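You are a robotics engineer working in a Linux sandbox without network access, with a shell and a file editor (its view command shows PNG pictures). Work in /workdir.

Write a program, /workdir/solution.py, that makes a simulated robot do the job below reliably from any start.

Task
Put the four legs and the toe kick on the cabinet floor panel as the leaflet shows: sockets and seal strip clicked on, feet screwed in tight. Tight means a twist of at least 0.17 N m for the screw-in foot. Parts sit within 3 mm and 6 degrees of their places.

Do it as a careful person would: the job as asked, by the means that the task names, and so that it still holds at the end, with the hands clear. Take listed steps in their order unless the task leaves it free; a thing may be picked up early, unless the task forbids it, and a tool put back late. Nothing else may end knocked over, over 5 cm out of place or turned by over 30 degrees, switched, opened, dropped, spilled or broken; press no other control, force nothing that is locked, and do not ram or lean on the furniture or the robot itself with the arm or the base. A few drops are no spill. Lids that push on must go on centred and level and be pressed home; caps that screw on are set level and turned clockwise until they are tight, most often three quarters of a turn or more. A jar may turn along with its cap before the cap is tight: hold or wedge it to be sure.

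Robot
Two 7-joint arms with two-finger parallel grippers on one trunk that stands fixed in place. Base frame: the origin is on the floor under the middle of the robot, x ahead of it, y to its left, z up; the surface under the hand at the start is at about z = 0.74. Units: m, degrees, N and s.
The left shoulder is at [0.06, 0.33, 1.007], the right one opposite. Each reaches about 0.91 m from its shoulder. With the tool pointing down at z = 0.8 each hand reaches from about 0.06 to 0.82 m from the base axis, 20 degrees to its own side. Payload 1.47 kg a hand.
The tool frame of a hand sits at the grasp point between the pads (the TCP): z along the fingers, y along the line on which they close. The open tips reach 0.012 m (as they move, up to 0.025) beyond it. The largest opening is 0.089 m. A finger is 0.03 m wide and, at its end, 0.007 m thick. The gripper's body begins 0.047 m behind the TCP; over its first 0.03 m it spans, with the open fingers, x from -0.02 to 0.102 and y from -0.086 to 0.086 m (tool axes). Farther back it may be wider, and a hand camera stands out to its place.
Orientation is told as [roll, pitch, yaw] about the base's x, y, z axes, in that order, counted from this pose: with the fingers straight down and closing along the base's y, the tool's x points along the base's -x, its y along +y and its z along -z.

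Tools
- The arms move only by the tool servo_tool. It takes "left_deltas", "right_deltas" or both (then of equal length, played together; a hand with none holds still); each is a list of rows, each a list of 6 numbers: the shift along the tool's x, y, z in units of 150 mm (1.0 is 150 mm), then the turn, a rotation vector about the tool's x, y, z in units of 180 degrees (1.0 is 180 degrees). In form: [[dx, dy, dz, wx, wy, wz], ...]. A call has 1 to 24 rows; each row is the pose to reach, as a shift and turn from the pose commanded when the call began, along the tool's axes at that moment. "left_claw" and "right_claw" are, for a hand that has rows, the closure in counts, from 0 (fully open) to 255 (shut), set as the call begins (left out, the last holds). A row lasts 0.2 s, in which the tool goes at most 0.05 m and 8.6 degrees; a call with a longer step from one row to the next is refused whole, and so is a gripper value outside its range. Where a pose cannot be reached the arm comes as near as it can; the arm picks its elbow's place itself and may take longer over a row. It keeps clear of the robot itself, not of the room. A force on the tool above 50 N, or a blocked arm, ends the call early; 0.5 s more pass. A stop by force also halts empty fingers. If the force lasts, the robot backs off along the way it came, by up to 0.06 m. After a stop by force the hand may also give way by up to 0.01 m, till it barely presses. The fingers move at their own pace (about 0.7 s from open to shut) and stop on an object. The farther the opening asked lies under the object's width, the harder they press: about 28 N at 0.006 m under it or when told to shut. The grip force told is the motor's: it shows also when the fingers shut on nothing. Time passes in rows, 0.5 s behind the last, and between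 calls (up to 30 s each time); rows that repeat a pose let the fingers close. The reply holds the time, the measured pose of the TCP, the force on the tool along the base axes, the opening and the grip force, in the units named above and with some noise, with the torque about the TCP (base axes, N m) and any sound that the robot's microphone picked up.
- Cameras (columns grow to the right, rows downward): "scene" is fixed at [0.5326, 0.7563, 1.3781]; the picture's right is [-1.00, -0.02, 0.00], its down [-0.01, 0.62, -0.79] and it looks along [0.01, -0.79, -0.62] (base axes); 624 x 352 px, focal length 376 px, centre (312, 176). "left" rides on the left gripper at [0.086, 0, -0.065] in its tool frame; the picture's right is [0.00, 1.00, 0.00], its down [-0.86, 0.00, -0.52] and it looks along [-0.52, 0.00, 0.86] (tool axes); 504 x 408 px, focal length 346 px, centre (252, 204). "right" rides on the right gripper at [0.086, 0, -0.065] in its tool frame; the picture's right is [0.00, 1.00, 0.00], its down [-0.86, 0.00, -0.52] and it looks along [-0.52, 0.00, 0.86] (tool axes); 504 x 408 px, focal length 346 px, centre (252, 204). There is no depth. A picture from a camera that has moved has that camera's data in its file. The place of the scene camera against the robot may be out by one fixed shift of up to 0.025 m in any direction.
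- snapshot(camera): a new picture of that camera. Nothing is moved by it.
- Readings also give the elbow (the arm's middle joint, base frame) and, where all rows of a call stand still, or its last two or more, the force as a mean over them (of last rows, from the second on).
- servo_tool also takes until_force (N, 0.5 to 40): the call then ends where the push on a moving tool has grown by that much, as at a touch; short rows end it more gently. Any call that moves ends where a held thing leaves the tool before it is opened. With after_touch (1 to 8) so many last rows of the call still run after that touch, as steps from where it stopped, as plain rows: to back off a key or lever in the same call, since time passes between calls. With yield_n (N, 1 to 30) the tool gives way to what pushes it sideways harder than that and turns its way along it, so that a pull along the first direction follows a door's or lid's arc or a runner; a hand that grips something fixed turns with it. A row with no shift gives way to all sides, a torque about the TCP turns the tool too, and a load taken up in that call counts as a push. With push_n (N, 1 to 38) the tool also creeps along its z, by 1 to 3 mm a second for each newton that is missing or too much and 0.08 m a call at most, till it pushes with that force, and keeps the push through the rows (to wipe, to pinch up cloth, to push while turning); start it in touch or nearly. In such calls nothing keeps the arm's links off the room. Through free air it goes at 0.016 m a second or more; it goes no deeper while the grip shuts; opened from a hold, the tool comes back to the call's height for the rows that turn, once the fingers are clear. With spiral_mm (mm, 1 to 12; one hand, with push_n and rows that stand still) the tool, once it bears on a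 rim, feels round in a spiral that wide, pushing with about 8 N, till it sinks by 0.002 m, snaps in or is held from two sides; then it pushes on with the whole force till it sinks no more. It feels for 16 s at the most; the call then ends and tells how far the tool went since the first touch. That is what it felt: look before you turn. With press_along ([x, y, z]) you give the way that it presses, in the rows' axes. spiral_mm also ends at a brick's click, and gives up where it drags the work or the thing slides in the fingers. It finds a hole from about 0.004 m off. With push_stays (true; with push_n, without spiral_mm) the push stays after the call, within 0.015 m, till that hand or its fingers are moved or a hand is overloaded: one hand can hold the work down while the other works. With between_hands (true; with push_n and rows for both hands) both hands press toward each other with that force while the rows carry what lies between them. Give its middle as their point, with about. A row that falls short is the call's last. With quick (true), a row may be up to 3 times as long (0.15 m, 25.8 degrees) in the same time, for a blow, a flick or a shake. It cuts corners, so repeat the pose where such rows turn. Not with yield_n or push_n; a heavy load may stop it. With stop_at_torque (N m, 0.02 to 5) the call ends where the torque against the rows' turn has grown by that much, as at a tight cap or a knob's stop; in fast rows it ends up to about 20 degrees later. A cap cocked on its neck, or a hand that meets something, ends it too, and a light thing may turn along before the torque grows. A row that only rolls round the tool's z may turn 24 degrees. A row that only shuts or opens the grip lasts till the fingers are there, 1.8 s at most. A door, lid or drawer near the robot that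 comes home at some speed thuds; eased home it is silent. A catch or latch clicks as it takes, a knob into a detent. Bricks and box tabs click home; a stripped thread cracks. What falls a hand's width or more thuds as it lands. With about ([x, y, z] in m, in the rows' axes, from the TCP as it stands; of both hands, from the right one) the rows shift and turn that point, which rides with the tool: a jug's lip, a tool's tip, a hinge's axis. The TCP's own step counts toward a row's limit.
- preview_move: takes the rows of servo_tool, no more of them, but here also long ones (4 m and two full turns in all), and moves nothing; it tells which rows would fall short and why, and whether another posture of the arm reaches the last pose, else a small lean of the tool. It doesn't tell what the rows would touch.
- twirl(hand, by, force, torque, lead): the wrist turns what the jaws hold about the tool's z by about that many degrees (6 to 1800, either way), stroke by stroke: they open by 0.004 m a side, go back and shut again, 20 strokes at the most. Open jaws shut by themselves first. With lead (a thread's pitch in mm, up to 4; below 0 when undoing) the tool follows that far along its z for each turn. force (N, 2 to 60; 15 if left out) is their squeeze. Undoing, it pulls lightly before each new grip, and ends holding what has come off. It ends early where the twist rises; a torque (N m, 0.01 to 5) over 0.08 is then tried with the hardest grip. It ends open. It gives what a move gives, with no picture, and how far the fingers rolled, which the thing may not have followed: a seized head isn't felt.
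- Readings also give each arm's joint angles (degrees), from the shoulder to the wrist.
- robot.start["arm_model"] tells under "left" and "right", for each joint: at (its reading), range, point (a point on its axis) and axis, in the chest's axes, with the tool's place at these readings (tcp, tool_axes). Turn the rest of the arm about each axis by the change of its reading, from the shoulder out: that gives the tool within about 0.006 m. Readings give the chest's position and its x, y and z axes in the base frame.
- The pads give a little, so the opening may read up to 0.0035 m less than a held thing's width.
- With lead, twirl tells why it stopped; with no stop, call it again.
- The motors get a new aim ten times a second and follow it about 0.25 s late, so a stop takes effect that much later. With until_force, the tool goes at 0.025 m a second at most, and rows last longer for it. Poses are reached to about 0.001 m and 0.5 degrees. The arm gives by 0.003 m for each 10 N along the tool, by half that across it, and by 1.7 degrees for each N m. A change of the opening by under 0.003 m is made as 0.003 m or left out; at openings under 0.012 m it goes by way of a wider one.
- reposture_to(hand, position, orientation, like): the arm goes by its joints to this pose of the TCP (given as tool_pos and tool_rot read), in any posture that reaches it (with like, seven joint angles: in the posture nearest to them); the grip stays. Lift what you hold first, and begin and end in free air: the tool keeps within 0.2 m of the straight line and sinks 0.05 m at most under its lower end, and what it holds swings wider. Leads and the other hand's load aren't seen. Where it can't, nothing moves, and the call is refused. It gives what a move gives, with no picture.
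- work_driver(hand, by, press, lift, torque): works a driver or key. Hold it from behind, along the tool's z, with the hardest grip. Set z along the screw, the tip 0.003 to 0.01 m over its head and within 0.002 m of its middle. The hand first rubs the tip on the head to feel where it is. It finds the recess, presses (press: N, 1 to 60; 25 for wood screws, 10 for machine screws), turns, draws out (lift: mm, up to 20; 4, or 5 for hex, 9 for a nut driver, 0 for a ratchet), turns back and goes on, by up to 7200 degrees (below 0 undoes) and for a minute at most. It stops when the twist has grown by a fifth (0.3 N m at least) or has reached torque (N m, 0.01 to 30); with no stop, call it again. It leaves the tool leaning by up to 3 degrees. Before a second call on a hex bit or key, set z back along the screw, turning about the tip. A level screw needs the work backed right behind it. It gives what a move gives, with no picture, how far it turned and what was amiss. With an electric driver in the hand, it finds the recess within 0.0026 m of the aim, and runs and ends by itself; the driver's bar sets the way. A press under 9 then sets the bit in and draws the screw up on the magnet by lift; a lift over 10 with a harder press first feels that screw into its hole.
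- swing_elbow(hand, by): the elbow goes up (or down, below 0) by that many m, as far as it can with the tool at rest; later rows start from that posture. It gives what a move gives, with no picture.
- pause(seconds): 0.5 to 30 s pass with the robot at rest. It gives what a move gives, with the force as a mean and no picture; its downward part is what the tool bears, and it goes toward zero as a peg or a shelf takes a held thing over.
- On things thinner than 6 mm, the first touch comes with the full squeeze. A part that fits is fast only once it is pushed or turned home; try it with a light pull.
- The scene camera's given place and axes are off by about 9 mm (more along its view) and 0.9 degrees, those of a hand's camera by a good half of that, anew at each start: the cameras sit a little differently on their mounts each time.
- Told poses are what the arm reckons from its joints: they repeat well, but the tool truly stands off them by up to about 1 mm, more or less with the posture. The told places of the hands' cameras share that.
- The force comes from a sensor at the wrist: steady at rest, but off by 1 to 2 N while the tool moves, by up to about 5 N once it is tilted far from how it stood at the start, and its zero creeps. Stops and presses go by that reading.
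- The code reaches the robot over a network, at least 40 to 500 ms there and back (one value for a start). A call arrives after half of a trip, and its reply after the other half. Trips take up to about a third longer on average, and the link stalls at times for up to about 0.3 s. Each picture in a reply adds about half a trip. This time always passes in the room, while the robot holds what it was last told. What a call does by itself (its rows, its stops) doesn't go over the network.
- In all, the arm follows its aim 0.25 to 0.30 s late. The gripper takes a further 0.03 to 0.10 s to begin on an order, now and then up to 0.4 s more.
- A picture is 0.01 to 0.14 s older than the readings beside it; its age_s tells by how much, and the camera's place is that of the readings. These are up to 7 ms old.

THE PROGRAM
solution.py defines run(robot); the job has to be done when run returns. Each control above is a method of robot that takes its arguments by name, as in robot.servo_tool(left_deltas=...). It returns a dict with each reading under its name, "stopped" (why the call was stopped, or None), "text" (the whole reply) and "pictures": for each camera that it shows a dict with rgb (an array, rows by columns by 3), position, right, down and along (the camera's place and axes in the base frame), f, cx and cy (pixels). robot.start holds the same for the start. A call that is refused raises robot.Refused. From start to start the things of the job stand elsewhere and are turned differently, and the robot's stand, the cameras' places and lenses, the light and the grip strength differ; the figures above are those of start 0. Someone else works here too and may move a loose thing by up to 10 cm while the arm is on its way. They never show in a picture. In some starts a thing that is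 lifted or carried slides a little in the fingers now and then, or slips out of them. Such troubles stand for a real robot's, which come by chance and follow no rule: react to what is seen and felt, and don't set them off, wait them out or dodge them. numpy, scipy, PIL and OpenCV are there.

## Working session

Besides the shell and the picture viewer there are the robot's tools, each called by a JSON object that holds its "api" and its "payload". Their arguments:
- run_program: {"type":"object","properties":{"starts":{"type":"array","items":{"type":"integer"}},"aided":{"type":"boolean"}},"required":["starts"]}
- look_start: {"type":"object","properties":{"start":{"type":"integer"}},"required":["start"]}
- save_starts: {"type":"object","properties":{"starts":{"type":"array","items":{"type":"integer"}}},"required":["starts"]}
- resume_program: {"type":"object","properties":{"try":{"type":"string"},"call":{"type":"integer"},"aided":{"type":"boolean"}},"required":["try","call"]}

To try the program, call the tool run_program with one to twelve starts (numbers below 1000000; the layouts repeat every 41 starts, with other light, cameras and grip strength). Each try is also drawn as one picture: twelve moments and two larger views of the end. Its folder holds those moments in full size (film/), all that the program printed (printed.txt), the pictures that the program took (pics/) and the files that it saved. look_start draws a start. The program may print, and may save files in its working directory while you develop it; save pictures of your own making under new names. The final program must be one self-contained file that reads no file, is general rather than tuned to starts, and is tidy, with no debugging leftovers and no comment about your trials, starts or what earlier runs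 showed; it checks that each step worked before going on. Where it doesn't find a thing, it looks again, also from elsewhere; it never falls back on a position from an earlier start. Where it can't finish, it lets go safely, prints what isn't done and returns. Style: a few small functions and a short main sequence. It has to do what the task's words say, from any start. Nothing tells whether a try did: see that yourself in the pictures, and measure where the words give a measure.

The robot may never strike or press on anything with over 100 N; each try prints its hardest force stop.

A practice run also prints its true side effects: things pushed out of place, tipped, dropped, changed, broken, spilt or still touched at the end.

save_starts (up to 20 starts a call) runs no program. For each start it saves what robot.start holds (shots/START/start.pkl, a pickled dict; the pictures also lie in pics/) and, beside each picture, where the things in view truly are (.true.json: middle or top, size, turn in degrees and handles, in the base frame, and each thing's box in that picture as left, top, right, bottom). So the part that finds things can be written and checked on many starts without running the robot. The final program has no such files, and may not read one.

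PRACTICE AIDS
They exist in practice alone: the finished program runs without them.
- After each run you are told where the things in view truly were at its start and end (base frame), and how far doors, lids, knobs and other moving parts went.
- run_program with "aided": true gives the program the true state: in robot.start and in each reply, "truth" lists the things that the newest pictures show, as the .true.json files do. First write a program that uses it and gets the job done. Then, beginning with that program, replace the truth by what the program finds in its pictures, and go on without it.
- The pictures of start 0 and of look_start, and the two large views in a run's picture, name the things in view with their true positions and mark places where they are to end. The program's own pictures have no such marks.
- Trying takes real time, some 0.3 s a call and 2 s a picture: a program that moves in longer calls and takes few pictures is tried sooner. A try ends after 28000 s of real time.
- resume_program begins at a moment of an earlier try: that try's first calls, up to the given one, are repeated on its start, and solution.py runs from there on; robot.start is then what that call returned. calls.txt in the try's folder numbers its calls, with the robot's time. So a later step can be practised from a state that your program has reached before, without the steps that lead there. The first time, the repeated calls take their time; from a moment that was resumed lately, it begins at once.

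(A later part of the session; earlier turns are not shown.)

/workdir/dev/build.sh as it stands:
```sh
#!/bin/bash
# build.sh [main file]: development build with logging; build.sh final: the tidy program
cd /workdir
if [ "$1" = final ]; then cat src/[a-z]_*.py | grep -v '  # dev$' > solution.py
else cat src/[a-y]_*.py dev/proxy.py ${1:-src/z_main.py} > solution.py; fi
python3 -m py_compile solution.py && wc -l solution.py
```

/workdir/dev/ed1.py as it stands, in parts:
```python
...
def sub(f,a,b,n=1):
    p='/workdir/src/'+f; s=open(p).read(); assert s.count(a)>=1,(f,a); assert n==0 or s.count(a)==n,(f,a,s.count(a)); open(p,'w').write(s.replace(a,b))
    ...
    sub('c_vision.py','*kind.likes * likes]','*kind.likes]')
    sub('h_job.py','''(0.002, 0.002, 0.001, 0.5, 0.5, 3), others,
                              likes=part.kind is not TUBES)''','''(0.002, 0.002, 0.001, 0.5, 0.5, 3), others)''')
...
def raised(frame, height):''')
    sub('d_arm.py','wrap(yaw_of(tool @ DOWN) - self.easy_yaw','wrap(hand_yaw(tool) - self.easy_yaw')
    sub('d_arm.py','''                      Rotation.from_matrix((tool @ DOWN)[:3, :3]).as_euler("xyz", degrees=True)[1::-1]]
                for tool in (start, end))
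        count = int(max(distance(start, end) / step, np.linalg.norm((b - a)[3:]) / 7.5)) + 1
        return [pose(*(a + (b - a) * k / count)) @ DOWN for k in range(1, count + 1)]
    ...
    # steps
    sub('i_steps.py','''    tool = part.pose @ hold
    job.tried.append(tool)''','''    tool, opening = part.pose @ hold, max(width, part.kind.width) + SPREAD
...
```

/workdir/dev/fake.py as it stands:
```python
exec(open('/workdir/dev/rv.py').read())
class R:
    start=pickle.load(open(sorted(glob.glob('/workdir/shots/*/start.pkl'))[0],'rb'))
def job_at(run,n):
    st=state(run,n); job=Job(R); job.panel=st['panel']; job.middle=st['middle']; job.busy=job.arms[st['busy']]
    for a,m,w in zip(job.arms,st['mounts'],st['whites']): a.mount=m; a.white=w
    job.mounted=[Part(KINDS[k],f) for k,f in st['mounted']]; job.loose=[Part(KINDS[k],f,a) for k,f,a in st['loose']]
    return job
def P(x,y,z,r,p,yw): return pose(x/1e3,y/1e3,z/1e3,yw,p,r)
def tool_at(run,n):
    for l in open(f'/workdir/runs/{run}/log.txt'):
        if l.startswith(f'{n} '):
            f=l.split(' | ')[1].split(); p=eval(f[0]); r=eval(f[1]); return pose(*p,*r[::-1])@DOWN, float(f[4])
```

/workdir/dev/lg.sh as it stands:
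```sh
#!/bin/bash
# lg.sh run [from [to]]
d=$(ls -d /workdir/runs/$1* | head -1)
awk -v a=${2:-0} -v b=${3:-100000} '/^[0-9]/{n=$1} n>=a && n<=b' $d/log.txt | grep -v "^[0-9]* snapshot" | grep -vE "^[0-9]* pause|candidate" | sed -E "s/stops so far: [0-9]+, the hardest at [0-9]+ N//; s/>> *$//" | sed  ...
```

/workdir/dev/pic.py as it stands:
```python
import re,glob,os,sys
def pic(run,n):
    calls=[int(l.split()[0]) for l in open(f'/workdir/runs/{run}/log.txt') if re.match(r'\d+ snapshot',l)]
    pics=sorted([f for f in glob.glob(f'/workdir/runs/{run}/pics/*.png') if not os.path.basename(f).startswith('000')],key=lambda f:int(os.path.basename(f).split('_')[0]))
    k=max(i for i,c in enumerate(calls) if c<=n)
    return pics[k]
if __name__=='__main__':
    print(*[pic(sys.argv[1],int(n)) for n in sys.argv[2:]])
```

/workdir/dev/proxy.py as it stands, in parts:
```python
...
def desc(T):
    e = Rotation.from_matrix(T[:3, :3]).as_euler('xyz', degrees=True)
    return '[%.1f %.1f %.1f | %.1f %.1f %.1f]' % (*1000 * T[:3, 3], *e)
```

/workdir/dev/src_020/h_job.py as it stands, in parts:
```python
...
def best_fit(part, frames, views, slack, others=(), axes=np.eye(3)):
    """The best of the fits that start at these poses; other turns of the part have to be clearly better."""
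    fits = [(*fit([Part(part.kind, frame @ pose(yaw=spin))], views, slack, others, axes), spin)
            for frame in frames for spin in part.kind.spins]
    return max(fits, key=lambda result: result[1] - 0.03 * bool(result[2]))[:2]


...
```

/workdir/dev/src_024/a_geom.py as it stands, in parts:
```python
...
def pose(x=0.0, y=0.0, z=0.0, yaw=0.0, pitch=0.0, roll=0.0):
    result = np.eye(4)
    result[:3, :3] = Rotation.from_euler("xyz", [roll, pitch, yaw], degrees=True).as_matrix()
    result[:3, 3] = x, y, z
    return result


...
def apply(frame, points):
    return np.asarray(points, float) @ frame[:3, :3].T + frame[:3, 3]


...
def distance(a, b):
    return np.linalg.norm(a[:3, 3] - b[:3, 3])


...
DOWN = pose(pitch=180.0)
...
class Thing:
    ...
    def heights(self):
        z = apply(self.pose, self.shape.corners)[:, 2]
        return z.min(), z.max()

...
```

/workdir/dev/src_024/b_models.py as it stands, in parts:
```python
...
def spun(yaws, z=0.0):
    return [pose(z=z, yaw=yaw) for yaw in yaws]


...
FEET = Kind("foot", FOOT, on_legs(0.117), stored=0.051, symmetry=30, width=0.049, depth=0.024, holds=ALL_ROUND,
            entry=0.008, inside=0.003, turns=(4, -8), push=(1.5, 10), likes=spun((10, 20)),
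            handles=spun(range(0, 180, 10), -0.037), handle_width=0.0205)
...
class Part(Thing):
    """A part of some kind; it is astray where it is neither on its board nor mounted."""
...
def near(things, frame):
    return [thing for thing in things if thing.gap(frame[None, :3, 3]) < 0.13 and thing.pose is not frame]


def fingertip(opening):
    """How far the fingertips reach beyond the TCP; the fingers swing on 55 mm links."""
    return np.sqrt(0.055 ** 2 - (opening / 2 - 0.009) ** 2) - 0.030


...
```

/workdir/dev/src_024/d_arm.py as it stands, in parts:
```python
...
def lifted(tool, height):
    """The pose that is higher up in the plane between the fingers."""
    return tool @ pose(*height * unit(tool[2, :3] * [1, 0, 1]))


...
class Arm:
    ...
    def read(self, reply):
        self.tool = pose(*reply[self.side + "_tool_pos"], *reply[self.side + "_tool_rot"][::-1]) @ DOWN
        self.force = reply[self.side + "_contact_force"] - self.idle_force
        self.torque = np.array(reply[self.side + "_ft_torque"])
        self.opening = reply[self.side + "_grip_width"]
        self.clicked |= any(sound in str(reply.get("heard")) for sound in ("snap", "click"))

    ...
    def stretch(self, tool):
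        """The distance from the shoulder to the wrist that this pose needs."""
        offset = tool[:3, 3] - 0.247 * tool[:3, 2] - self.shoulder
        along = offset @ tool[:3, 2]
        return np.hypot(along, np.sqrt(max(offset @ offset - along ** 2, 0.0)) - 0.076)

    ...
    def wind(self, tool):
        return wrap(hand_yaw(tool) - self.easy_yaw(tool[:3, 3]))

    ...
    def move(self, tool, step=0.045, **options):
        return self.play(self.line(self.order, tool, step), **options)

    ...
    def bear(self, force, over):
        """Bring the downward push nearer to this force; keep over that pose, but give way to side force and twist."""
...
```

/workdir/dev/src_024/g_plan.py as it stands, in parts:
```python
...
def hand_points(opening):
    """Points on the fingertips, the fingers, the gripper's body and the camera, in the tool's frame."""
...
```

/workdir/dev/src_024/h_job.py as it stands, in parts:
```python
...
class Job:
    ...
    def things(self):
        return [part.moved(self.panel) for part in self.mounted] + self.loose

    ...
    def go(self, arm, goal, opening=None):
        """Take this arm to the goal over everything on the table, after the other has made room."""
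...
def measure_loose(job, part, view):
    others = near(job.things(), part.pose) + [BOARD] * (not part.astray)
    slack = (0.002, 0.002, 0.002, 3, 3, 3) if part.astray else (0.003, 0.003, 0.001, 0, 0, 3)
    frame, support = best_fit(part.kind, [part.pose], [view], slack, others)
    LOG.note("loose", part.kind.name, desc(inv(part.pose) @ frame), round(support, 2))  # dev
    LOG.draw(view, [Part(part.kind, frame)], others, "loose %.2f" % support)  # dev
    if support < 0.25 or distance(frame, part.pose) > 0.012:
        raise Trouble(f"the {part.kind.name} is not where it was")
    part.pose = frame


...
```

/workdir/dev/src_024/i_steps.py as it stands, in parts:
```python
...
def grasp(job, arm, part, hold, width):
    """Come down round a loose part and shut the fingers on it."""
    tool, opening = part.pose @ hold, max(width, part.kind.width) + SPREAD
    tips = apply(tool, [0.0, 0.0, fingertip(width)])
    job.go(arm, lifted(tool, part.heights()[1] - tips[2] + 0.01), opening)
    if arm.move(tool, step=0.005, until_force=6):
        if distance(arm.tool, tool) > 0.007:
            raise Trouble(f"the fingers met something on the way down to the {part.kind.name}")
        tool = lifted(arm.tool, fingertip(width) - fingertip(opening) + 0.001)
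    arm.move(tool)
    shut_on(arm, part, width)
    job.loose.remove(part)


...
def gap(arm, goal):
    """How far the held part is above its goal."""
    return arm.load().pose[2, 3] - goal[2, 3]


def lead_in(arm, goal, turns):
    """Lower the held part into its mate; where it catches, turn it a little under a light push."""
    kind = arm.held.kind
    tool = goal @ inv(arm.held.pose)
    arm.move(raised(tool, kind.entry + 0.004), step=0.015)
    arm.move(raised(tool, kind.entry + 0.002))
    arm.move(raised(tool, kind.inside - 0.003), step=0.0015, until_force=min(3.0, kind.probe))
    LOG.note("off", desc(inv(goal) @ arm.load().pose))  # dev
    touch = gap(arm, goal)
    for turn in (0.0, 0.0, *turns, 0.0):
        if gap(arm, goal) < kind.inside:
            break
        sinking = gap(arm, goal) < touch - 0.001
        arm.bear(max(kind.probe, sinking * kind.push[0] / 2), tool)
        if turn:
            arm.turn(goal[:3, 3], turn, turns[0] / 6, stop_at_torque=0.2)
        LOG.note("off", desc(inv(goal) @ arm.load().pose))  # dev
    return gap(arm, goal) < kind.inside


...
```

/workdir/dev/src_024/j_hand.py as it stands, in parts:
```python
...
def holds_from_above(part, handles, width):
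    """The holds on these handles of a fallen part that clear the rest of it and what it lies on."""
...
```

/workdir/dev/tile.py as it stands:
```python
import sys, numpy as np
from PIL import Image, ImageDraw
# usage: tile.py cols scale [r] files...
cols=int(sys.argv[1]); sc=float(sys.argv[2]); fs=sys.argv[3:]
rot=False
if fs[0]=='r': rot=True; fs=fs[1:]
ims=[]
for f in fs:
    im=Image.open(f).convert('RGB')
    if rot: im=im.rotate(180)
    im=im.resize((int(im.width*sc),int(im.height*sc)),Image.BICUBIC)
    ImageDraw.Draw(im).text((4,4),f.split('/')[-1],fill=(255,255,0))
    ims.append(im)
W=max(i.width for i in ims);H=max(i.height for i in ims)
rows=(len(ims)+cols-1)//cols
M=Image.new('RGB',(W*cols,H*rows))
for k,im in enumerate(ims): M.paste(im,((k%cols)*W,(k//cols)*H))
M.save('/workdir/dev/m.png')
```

```bash
cd /workdir; ls runs/024_start13 | grep -v fit_ | grep -v state_; ls runs/024_start13/pics | tail -3;  W=170 dev/lg.sh 024_start13 1096 1131 | cut -c1-150; python3 dev/tile.py 2 1.6 runs/024_start13/fit_1096* $(python3 dev/pic.py 024_start13 1130 1313 1591) | tail -1
```

```text
calls.txt
film
film.png
log.txt
pics
printed.txt
solution.py
994_right.png
997_right.json
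997_right.png
# loose toe kick [-1.0 -0.3 0.1 | 0.0 -0.0 -0.1] 0.95
1097 L_claw=168,L=16 t=2105.8 | [0.617,0.5195,0.8813] [0.0,0.1,177.8] [0.4,0.4,1.1] [-0.04,0.06,0.0] 0.0305
1098 until_force=6,L=10 t=2108.5 | [0.6166,0.5192,0.8338] [0.0,0.0,177.9] [0.3,-0.2,0.7] [0.04,0.04,0.0] 0.0305
1099 L=1 t=2109.4 | [0.6166,0.5194,0.8352] [0.0,0.1,177.9] [0.3,-0.3,0.7] [0.06,0.04,0.0] 0.0305
1100 L_claw=254,L=1 t=2110.4 | [0.6167,0.5194,0.8353] [0.0,0.1,177.9] [0.3,-0.3,0.9] [0.07,0.02,-0.01] 0.0132
1101 until_force=40,L=6 t=2112.3 | [0.6166,0.5195,0.8604] [0.0,0.1,177.9] [-0.1,0.3,-2.1] [-0.02,-0.02,-0.01] 0.0132
1102 L=16 t=2116.2 | [0.5148,0.1277,0.9415] [0.0,-0.1,-97.3] [0.1,0.0,-1.2] [0.01,0.0,0.0] 0.0127
# held toe kick moved [0.0 0.3 0.5 | 0.0 0.0 -0.0] 0.64 0.64
# panel [612.2 117.5 759.5 | 0.0 -0.1 -96.7] 0.71
1105 L=2 t=2119.0 | [0.5143,0.1291,0.8938] [-0.1,-0.1,-96.8] [0.3,0.1,-2.2] [0.01,0.05,0.0] 0.0127
1106 until_force=8,L=4 t=2120.5 | [0.515,0.1293,0.8751] [-0.1,-0.1,-96.8] [0.3,0.0,-1.9] [0.02,0.05,0.0] 0.0127
1107 L=1 t=2121.3 | [0.5148,0.1292,0.8733] [-0.1,-0.1,-96.8] [-0.2,-0.3,-2.0] [0.06,-0.03,0.01] 0.0127
1108 L=1 t=2122.2 | [0.5157,0.1286,0.8709] [0.1,0.3,-96.6] [-0.8,0.0,-1.5] [-0.05,0.07,-0.09] 0.0127
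1109 until_force=2.5,L=9 t=2123.4 | [0.5153,0.1287,0.8709] [0.2,0.3,-96.5] [-0.3,-0.2,-1.7] [0.0,0.06,-0.05] 0.0127 >> row 3: TOUCH; cmd=line
# off [0.1 0.1 26.2 | 0.2 0.2 0.2]
1110 L=2 t=2124.5 | [0.5153,0.1286,0.8685] [0.2,0.4,-96.5] [-0.3,0.1,-2.0] [0.03,0.01,-0.02] 0.0127
# off [0.3 0.1 23.8 | 0.2 0.3 0.2]
1111 L=2 t=2125.5 | [0.5152,0.1285,0.867] [0.2,0.4,-96.5] [-0.4,0.0,-2.0] [0.03,0.0,-0.03] 0.0127
# off [0.4 0.0 22.3 | 0.2 0.3 0.2]
1112 L=2 t=2126.6 | [0.5153,0.1285,0.8663] [0.2,0.4,-96.5] [-0.4,0.0,-2.1] [0.03,-0.03,-0.01] 0.0127
1113 stop_at_torque=0.2,L=6 t=2128.5 | [0.5147,0.1287,0.865] [0.1,0.4,-96.2] [-1.2,-0.1,-1.9] [0.02,0.05,-0.12] 0.0127
# off [0.2 -0.5 20.3 | 0.1 0.3 0.5]
1114 L=2 t=2129.5 | [0.5145,0.1296,0.8643] [0.2,0.4,-96.0] [-0.5,0.0,-2.0] [0.04,0.0,-0.04] 0.0127
1115 stop_at_torque=0.2,L=12 t=2132.6 | [0.5145,0.1292,0.8643] [0.1,0.4,-97.4] [-0.7,0.4,-2.1] [-0.03,0.03,0.08] 0.0127
# off [-0.2 -0.7 19.6 | 0.1 0.3 -0.7]
1116 L=2 t=2133.6 | [0.5142,0.1292,0.8622] [0.1,0.4,-97.5] [-0.1,0.5,-1.9] [-0.05,0.03,0.04] 0.0127
# off [-0.2 -1.0 17.5 | 0.1 0.3 -0.8]
1117 L=2 t=2134.7 | [0.5142,0.1291,0.8688] [0.1,0.4,-97.5] [-0.1,0.2,-2.1] [0.01,0.05,0.03] 0.0127
1118 L=1 t=2135.5 | [0.5145,0.1265,0.8725] [-0.1,0.0,-96.7] [-0.2,-0.2,-1.7] [0.04,-0.03,0.0] 0.0127
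1119 L=1 t=2136.4 | [0.5156,0.1271,0.8707] [-0.1,0.0,-96.7] [0.0,0.1,-2.0] [0.0,-0.01,0.0] 0.0127
1120 until_force=2.5,L=9 t=2138.8 | [0.5154,0.127,0.8587] [-0.1,0.0,-96.7] [0.2,0.1,-1.8] [0.0,0.03,0.01] 0.0127
# off [-0.2 0.5 14.0 | -0.1 -0.1 -0.0]
1121 until_force=6,L=4 t=2140.3 | [0.5152,0.127,0.8462] [-0.2,0.0,-96.7] [0.1,-0.3,-1.8] [0.06,0.02,0.0] 0.0127
1122 L=2 t=2141.3 | [0.5153,0.1267,0.8452] [-0.1,0.0,-96.7] [-0.5,0.1,0.1] [-0.02,0.04,-0.04] 0.0127
1123 L=2 t=2142.4 | [0.5151,0.127,0.8452] [0.0,0.0,-96.7] [-0.5,-2.1,3.3] [0.28,-0.03,0.1] 0.0127
1124 L=2 t=2143.4 | [0.515,0.1271,0.8452] [0.1,0.0,-96.7] [0.0,-2.0,6.0] [0.27,-0.02,0.07] 0.0127
# off [1.7 0.0 0.5 | 0.1 -0.1 -0.0] F 8
1125 L=1 t=2144.3 | [0.5148,0.1272,0.8452] [0.1,0.0,-96.7] [-0.1,-1.0,1.5] [-0.16,0.05,-0.1] 0.0127
1126 L_claw=166,L=1 t=2145.5 | [0.5148,0.1272,0.8451] [0.0,0.0,-96.7] [0.1,-0.3,0.6] [0.05,0.01,0.0] 0.0305
1127 L=5 t=2147.2 | [0.5144,0.1271,0.8892] [0.1,0.0,-96.7] [0.0,0.0,0.5] [0.03,-0.01,0.01] 0.0305
1128 L_claw=0,L=16 t=2151.0 | [0.5213,0.1265,1.0303] [-0.1,15.2,173.2] [-0.2,0.0,0.6] [0.02,-0.01,0.01] 0.0883
# panel [612.0 117.1 759.8 | -0.0 -0.0 -96.7] 0.76
# check toe kick [1.4 0.4 -0.0 | 0.0 -0.2 -0.0] 0.74
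# STATE 1130
# ===== seal strip R cost 1.0 [624.8 -291.0 778.7 | -0.0 -0.0 -0.3] -> [0.0 -97.7 100.0 | 0.0 0.0 180.0] lean 0
1131 L=12 t=2158.7 | [0.2994,0.4778,1.0373] [-0.2,0.2,-179.8] [0.1,-0.1,0.6] [0.03,0.02,0.0] 0.0883
```

View /workdir/dev/m.png

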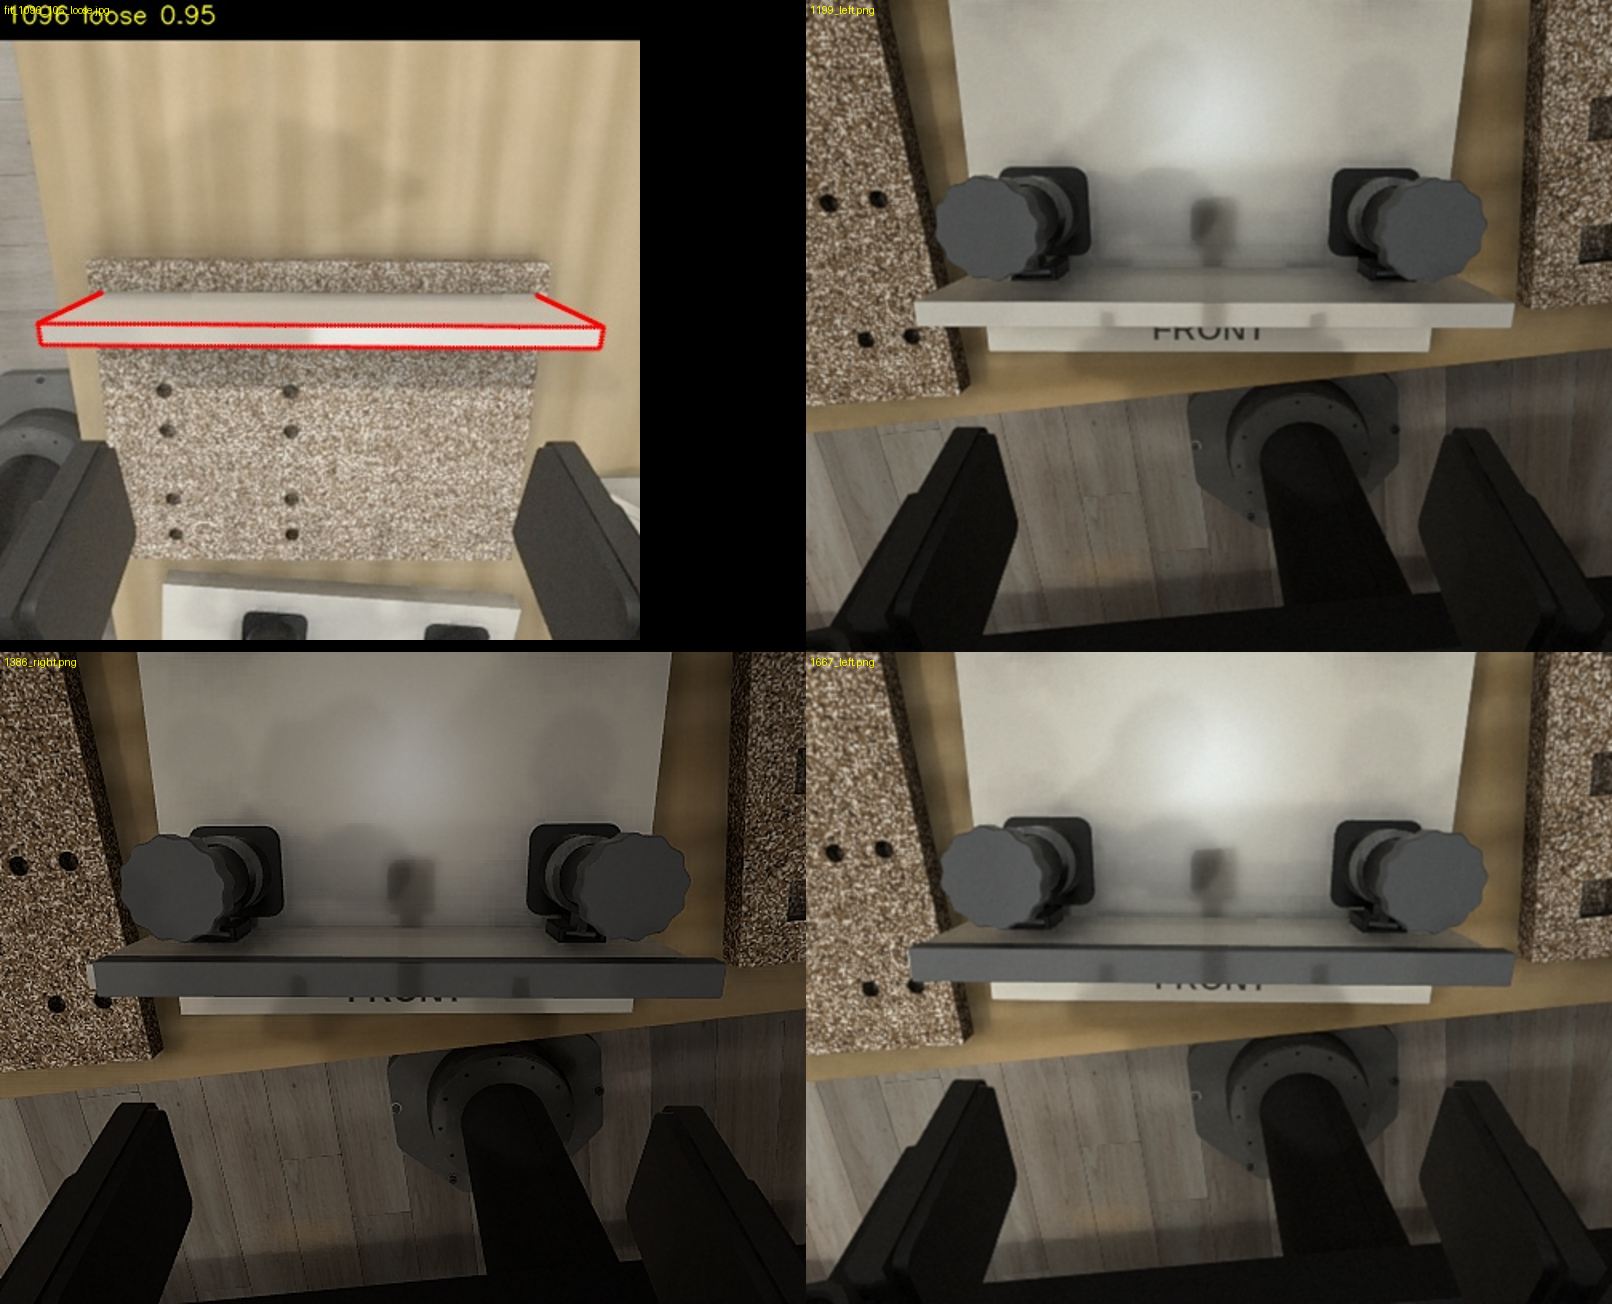

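```bash
cd /workdir; cat > dev/ed3.py <<'E'
import sys; sys.path.insert(0,'dev')
from ed1 import sub
sub('i_steps.py','''    touch = gap(arm, goal)
    for turn in (0.0, 0.0, *turns, 0.0):
        if gap(arm, goal) < kind.inside:
            break
        sinking = gap(arm, goal) < touch - 0.001
        arm.bear(max(kind.probe, sinking * kind.push[0] / 2), tool)
        if turn:
            arm.turn(goal[:3, 3], turn, turns[0] / 6, stop_at_torque=0.2)
''','''    touch, remedies = gap(arm, goal), [0.0, 0.0, *turns, 0.0]
    while remedies and (height := gap(arm, goal)) >= kind.inside:
        arm.bear(max(kind.probe, kind.push[0] / 2) if height < touch - 0.001 else kind.probe, tool)
        if gap(arm, goal) > height - 0.0007 and (turn := remedies.pop(0)):
            arm.turn(goal[:3, 3], turn, turns[0] / 6, stop_at_torque=0.2)
''')
sub('i_steps.py','''    tips = apply(tool, [0.0, 0.0, fingertip(width)])
    job.go(arm, lifted(tool, part.heights()[1] - tips[2] + 0.01), opening)
    if arm.move(tool, step=0.005, until_force=6):
        if distance(arm.tool, tool) > 0.007:
''','''    depth = part.heights()[1] - apply(tool, [0.0, 0.0, fingertip(width)])[2]
    job.go(arm, lifted(tool, depth + 0.01), opening)
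    if arm.move(tool, step=0.005, until_force=6):
        if distance(arm.tool, tool) > max(0.007, (depth - 0.006) * part.astray):
''')
sub('h_job.py','''    slack = (0.002, 0.002, 0.002, 3, 3, 3) if part.astray else (0.003, 0.003, 0.001, 0, 0, 3)
    frame, support = best_fit(part.kind, [part.pose], [view], slack, others)
''','''    frame, support = best_fit(part.kind, [part.pose], [view], (0.003, 0.003, 0.001, 0, 0, 3), others)
''')
E
python3 dev/ed3.py; cat > dev/t35.py <<'E'
exec(open('/workdir/dev/fake.py').read())
for n in (650,1209):
    job=job_at('024_start11',n)
    job.loose=[p for p in job.loose if not p.astray]
    foot=Part(FEET,P(609.1,-69.9,786.9,66.5,-0.3,174.9),True); job.loose.append(foot)
    kind=FEET
    grips = (kind.handles, kind.handle_width), (spun(kind.holds, -kind.depth / 2), kind.width)
    res=[]
    for handles,width in grips:
        hs=list(holds_from_above(foot,handles,width))
        for h in hs:
            tool=foot.pose@h
            for sp in (0.018,0.008):
                pts=apply(tool,hand_points(max(width,kind.width)+sp))
                g=min(t.gap(pts) for t in near(job.things(),foot.pose))
                res.append((g,sp,width,desc(tool@DOWN),[round(a.stretch(raised(tool,0.025)),3) for a in job.arms],[round(a.wind(tool)) for a in job.arms]))
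    res.sort(key=lambda r:-r[0])
    for r in [r for r in res if r[1]==0.018][:3]+[r for r in res if r[1]==0.008][:3]: print(r)
    # narrower opening on the stem
    res=[]
    for h in holds_from_above(foot,kind.handles,kind.handle_width):
        tool=foot.pose@h; pts=apply(tool,hand_points(kind.handle_width+0.018))
        res.append((min(t.gap(pts) for t in near(job.things(),foot.pose)),desc(tool@DOWN)))
    print(sorted(res)[::-1][:3])
E
python3 dev/t35.py
```

```text
(np.float64(-0.0025045428470297504), 0.018, 0.049, '[0.6088 -0.0735 0.7949 | 0.3 30.0 85.07]', [np.float64(0.553), np.float64(0.607)], [-59, -120])
(np.float64(-0.002504542847029761), 0.018, 0.049, '[0.6088 -0.0735 0.7949 | -0.3 -30.0 -94.93]', [np.float64(0.553), np.float64(0.607)], [121, 60])
(np.float64(-0.002504542847029761), 0.018, 0.049, '[0.6088 -0.0735 0.7949 | 0.3 30.0 85.07]', [np.float64(0.553), np.float64(0.607)], [-59, -120])
(np.float64(-0.00175888928614365), 0.008, 0.049, '[0.6088 -0.0735 0.7949 | -0.3 -30.0 -94.93]', [np.float64(0.553), np.float64(0.607)], [121, 60])
(np.float64(-0.00175888928614365), 0.008, 0.049, '[0.6088 -0.0735 0.7949 | 0.3 30.0 85.07]', [np.float64(0.553), np.float64(0.607)], [-59, -120])
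(np.float64(-0.00175888928614365), 0.008, 0.049, '[0.6088 -0.0735 0.7949 | 0.3 30.0 85.07]', [np.float64(0.553), np.float64(0.607)], [-59, -120])
[(np.float64(-0.007470097087646545), '[0.6053 -0.1122 0.7874 | 0.3 -30.0 84.73]'), (np.float64(-0.007470097087646545), '[0.6053 -0.1122 0.7874 | -0.3 30.0 -95.27]')]
(np.float64(-0.002236963921046227), 0.018, 0.049, '[0.6088 -0.0735 0.7949 | 0.3 30.0 85.07]', [np.float64(0.553), np.float64(0.607)], [-59, -120])
(np.float64(-0.002236963921046241), 0.018, 0.049, '[0.6088 -0.0735 0.7949 | -0.3 -30.0 -94.93]', [np.float64(0.553), np.float64(0.607)], [121, 60])
(np.float64(-0.002236963921046241), 0.018, 0.049, '[0.6088 -0.0735 0.7949 | 0.3 30.0 85.07]', [np.float64(0.553), np.float64(0.607)], [-59, -120])
(np.float64(-0.0020500450540885673), 0.008, 0.049, '[0.6088 -0.0735 0.7949 | -0.3 -30.0 -94.93]', [np.float64(0.553), np.float64(0.607)], [121, 60])
(np.float64(-0.0020500450540885673), 0.008, 0.049, '[0.6088 -0.0735 0.7949 | 0.3 30.0 85.07]', [np.float64(0.553), np.float64(0.607)], [-59, -120])
(np.float64(-0.0020500450540885673), 0.008, 0.049, '[0.6088 -0.0735 0.7949 | 0.3 30.0 85.07]', [np.float64(0.553), np.float64(0.607)], [-59, -120])
[(np.float64(-0.007700988469208749), '[0.6053 -0.1122 0.7874 | 0.3 -30.0 84.73]'), (np.float64(-0.007700988469208749), '[0.6053 -0.1122 0.7874 | -0.3 30.0 -95.27]')]
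```

```bash
cd /workdir; dev/build.sh; rm -rf dev/src_025; cp -r src dev/src_025; grep -c practice solution.py
```

```text
1693 solution.py
0
```

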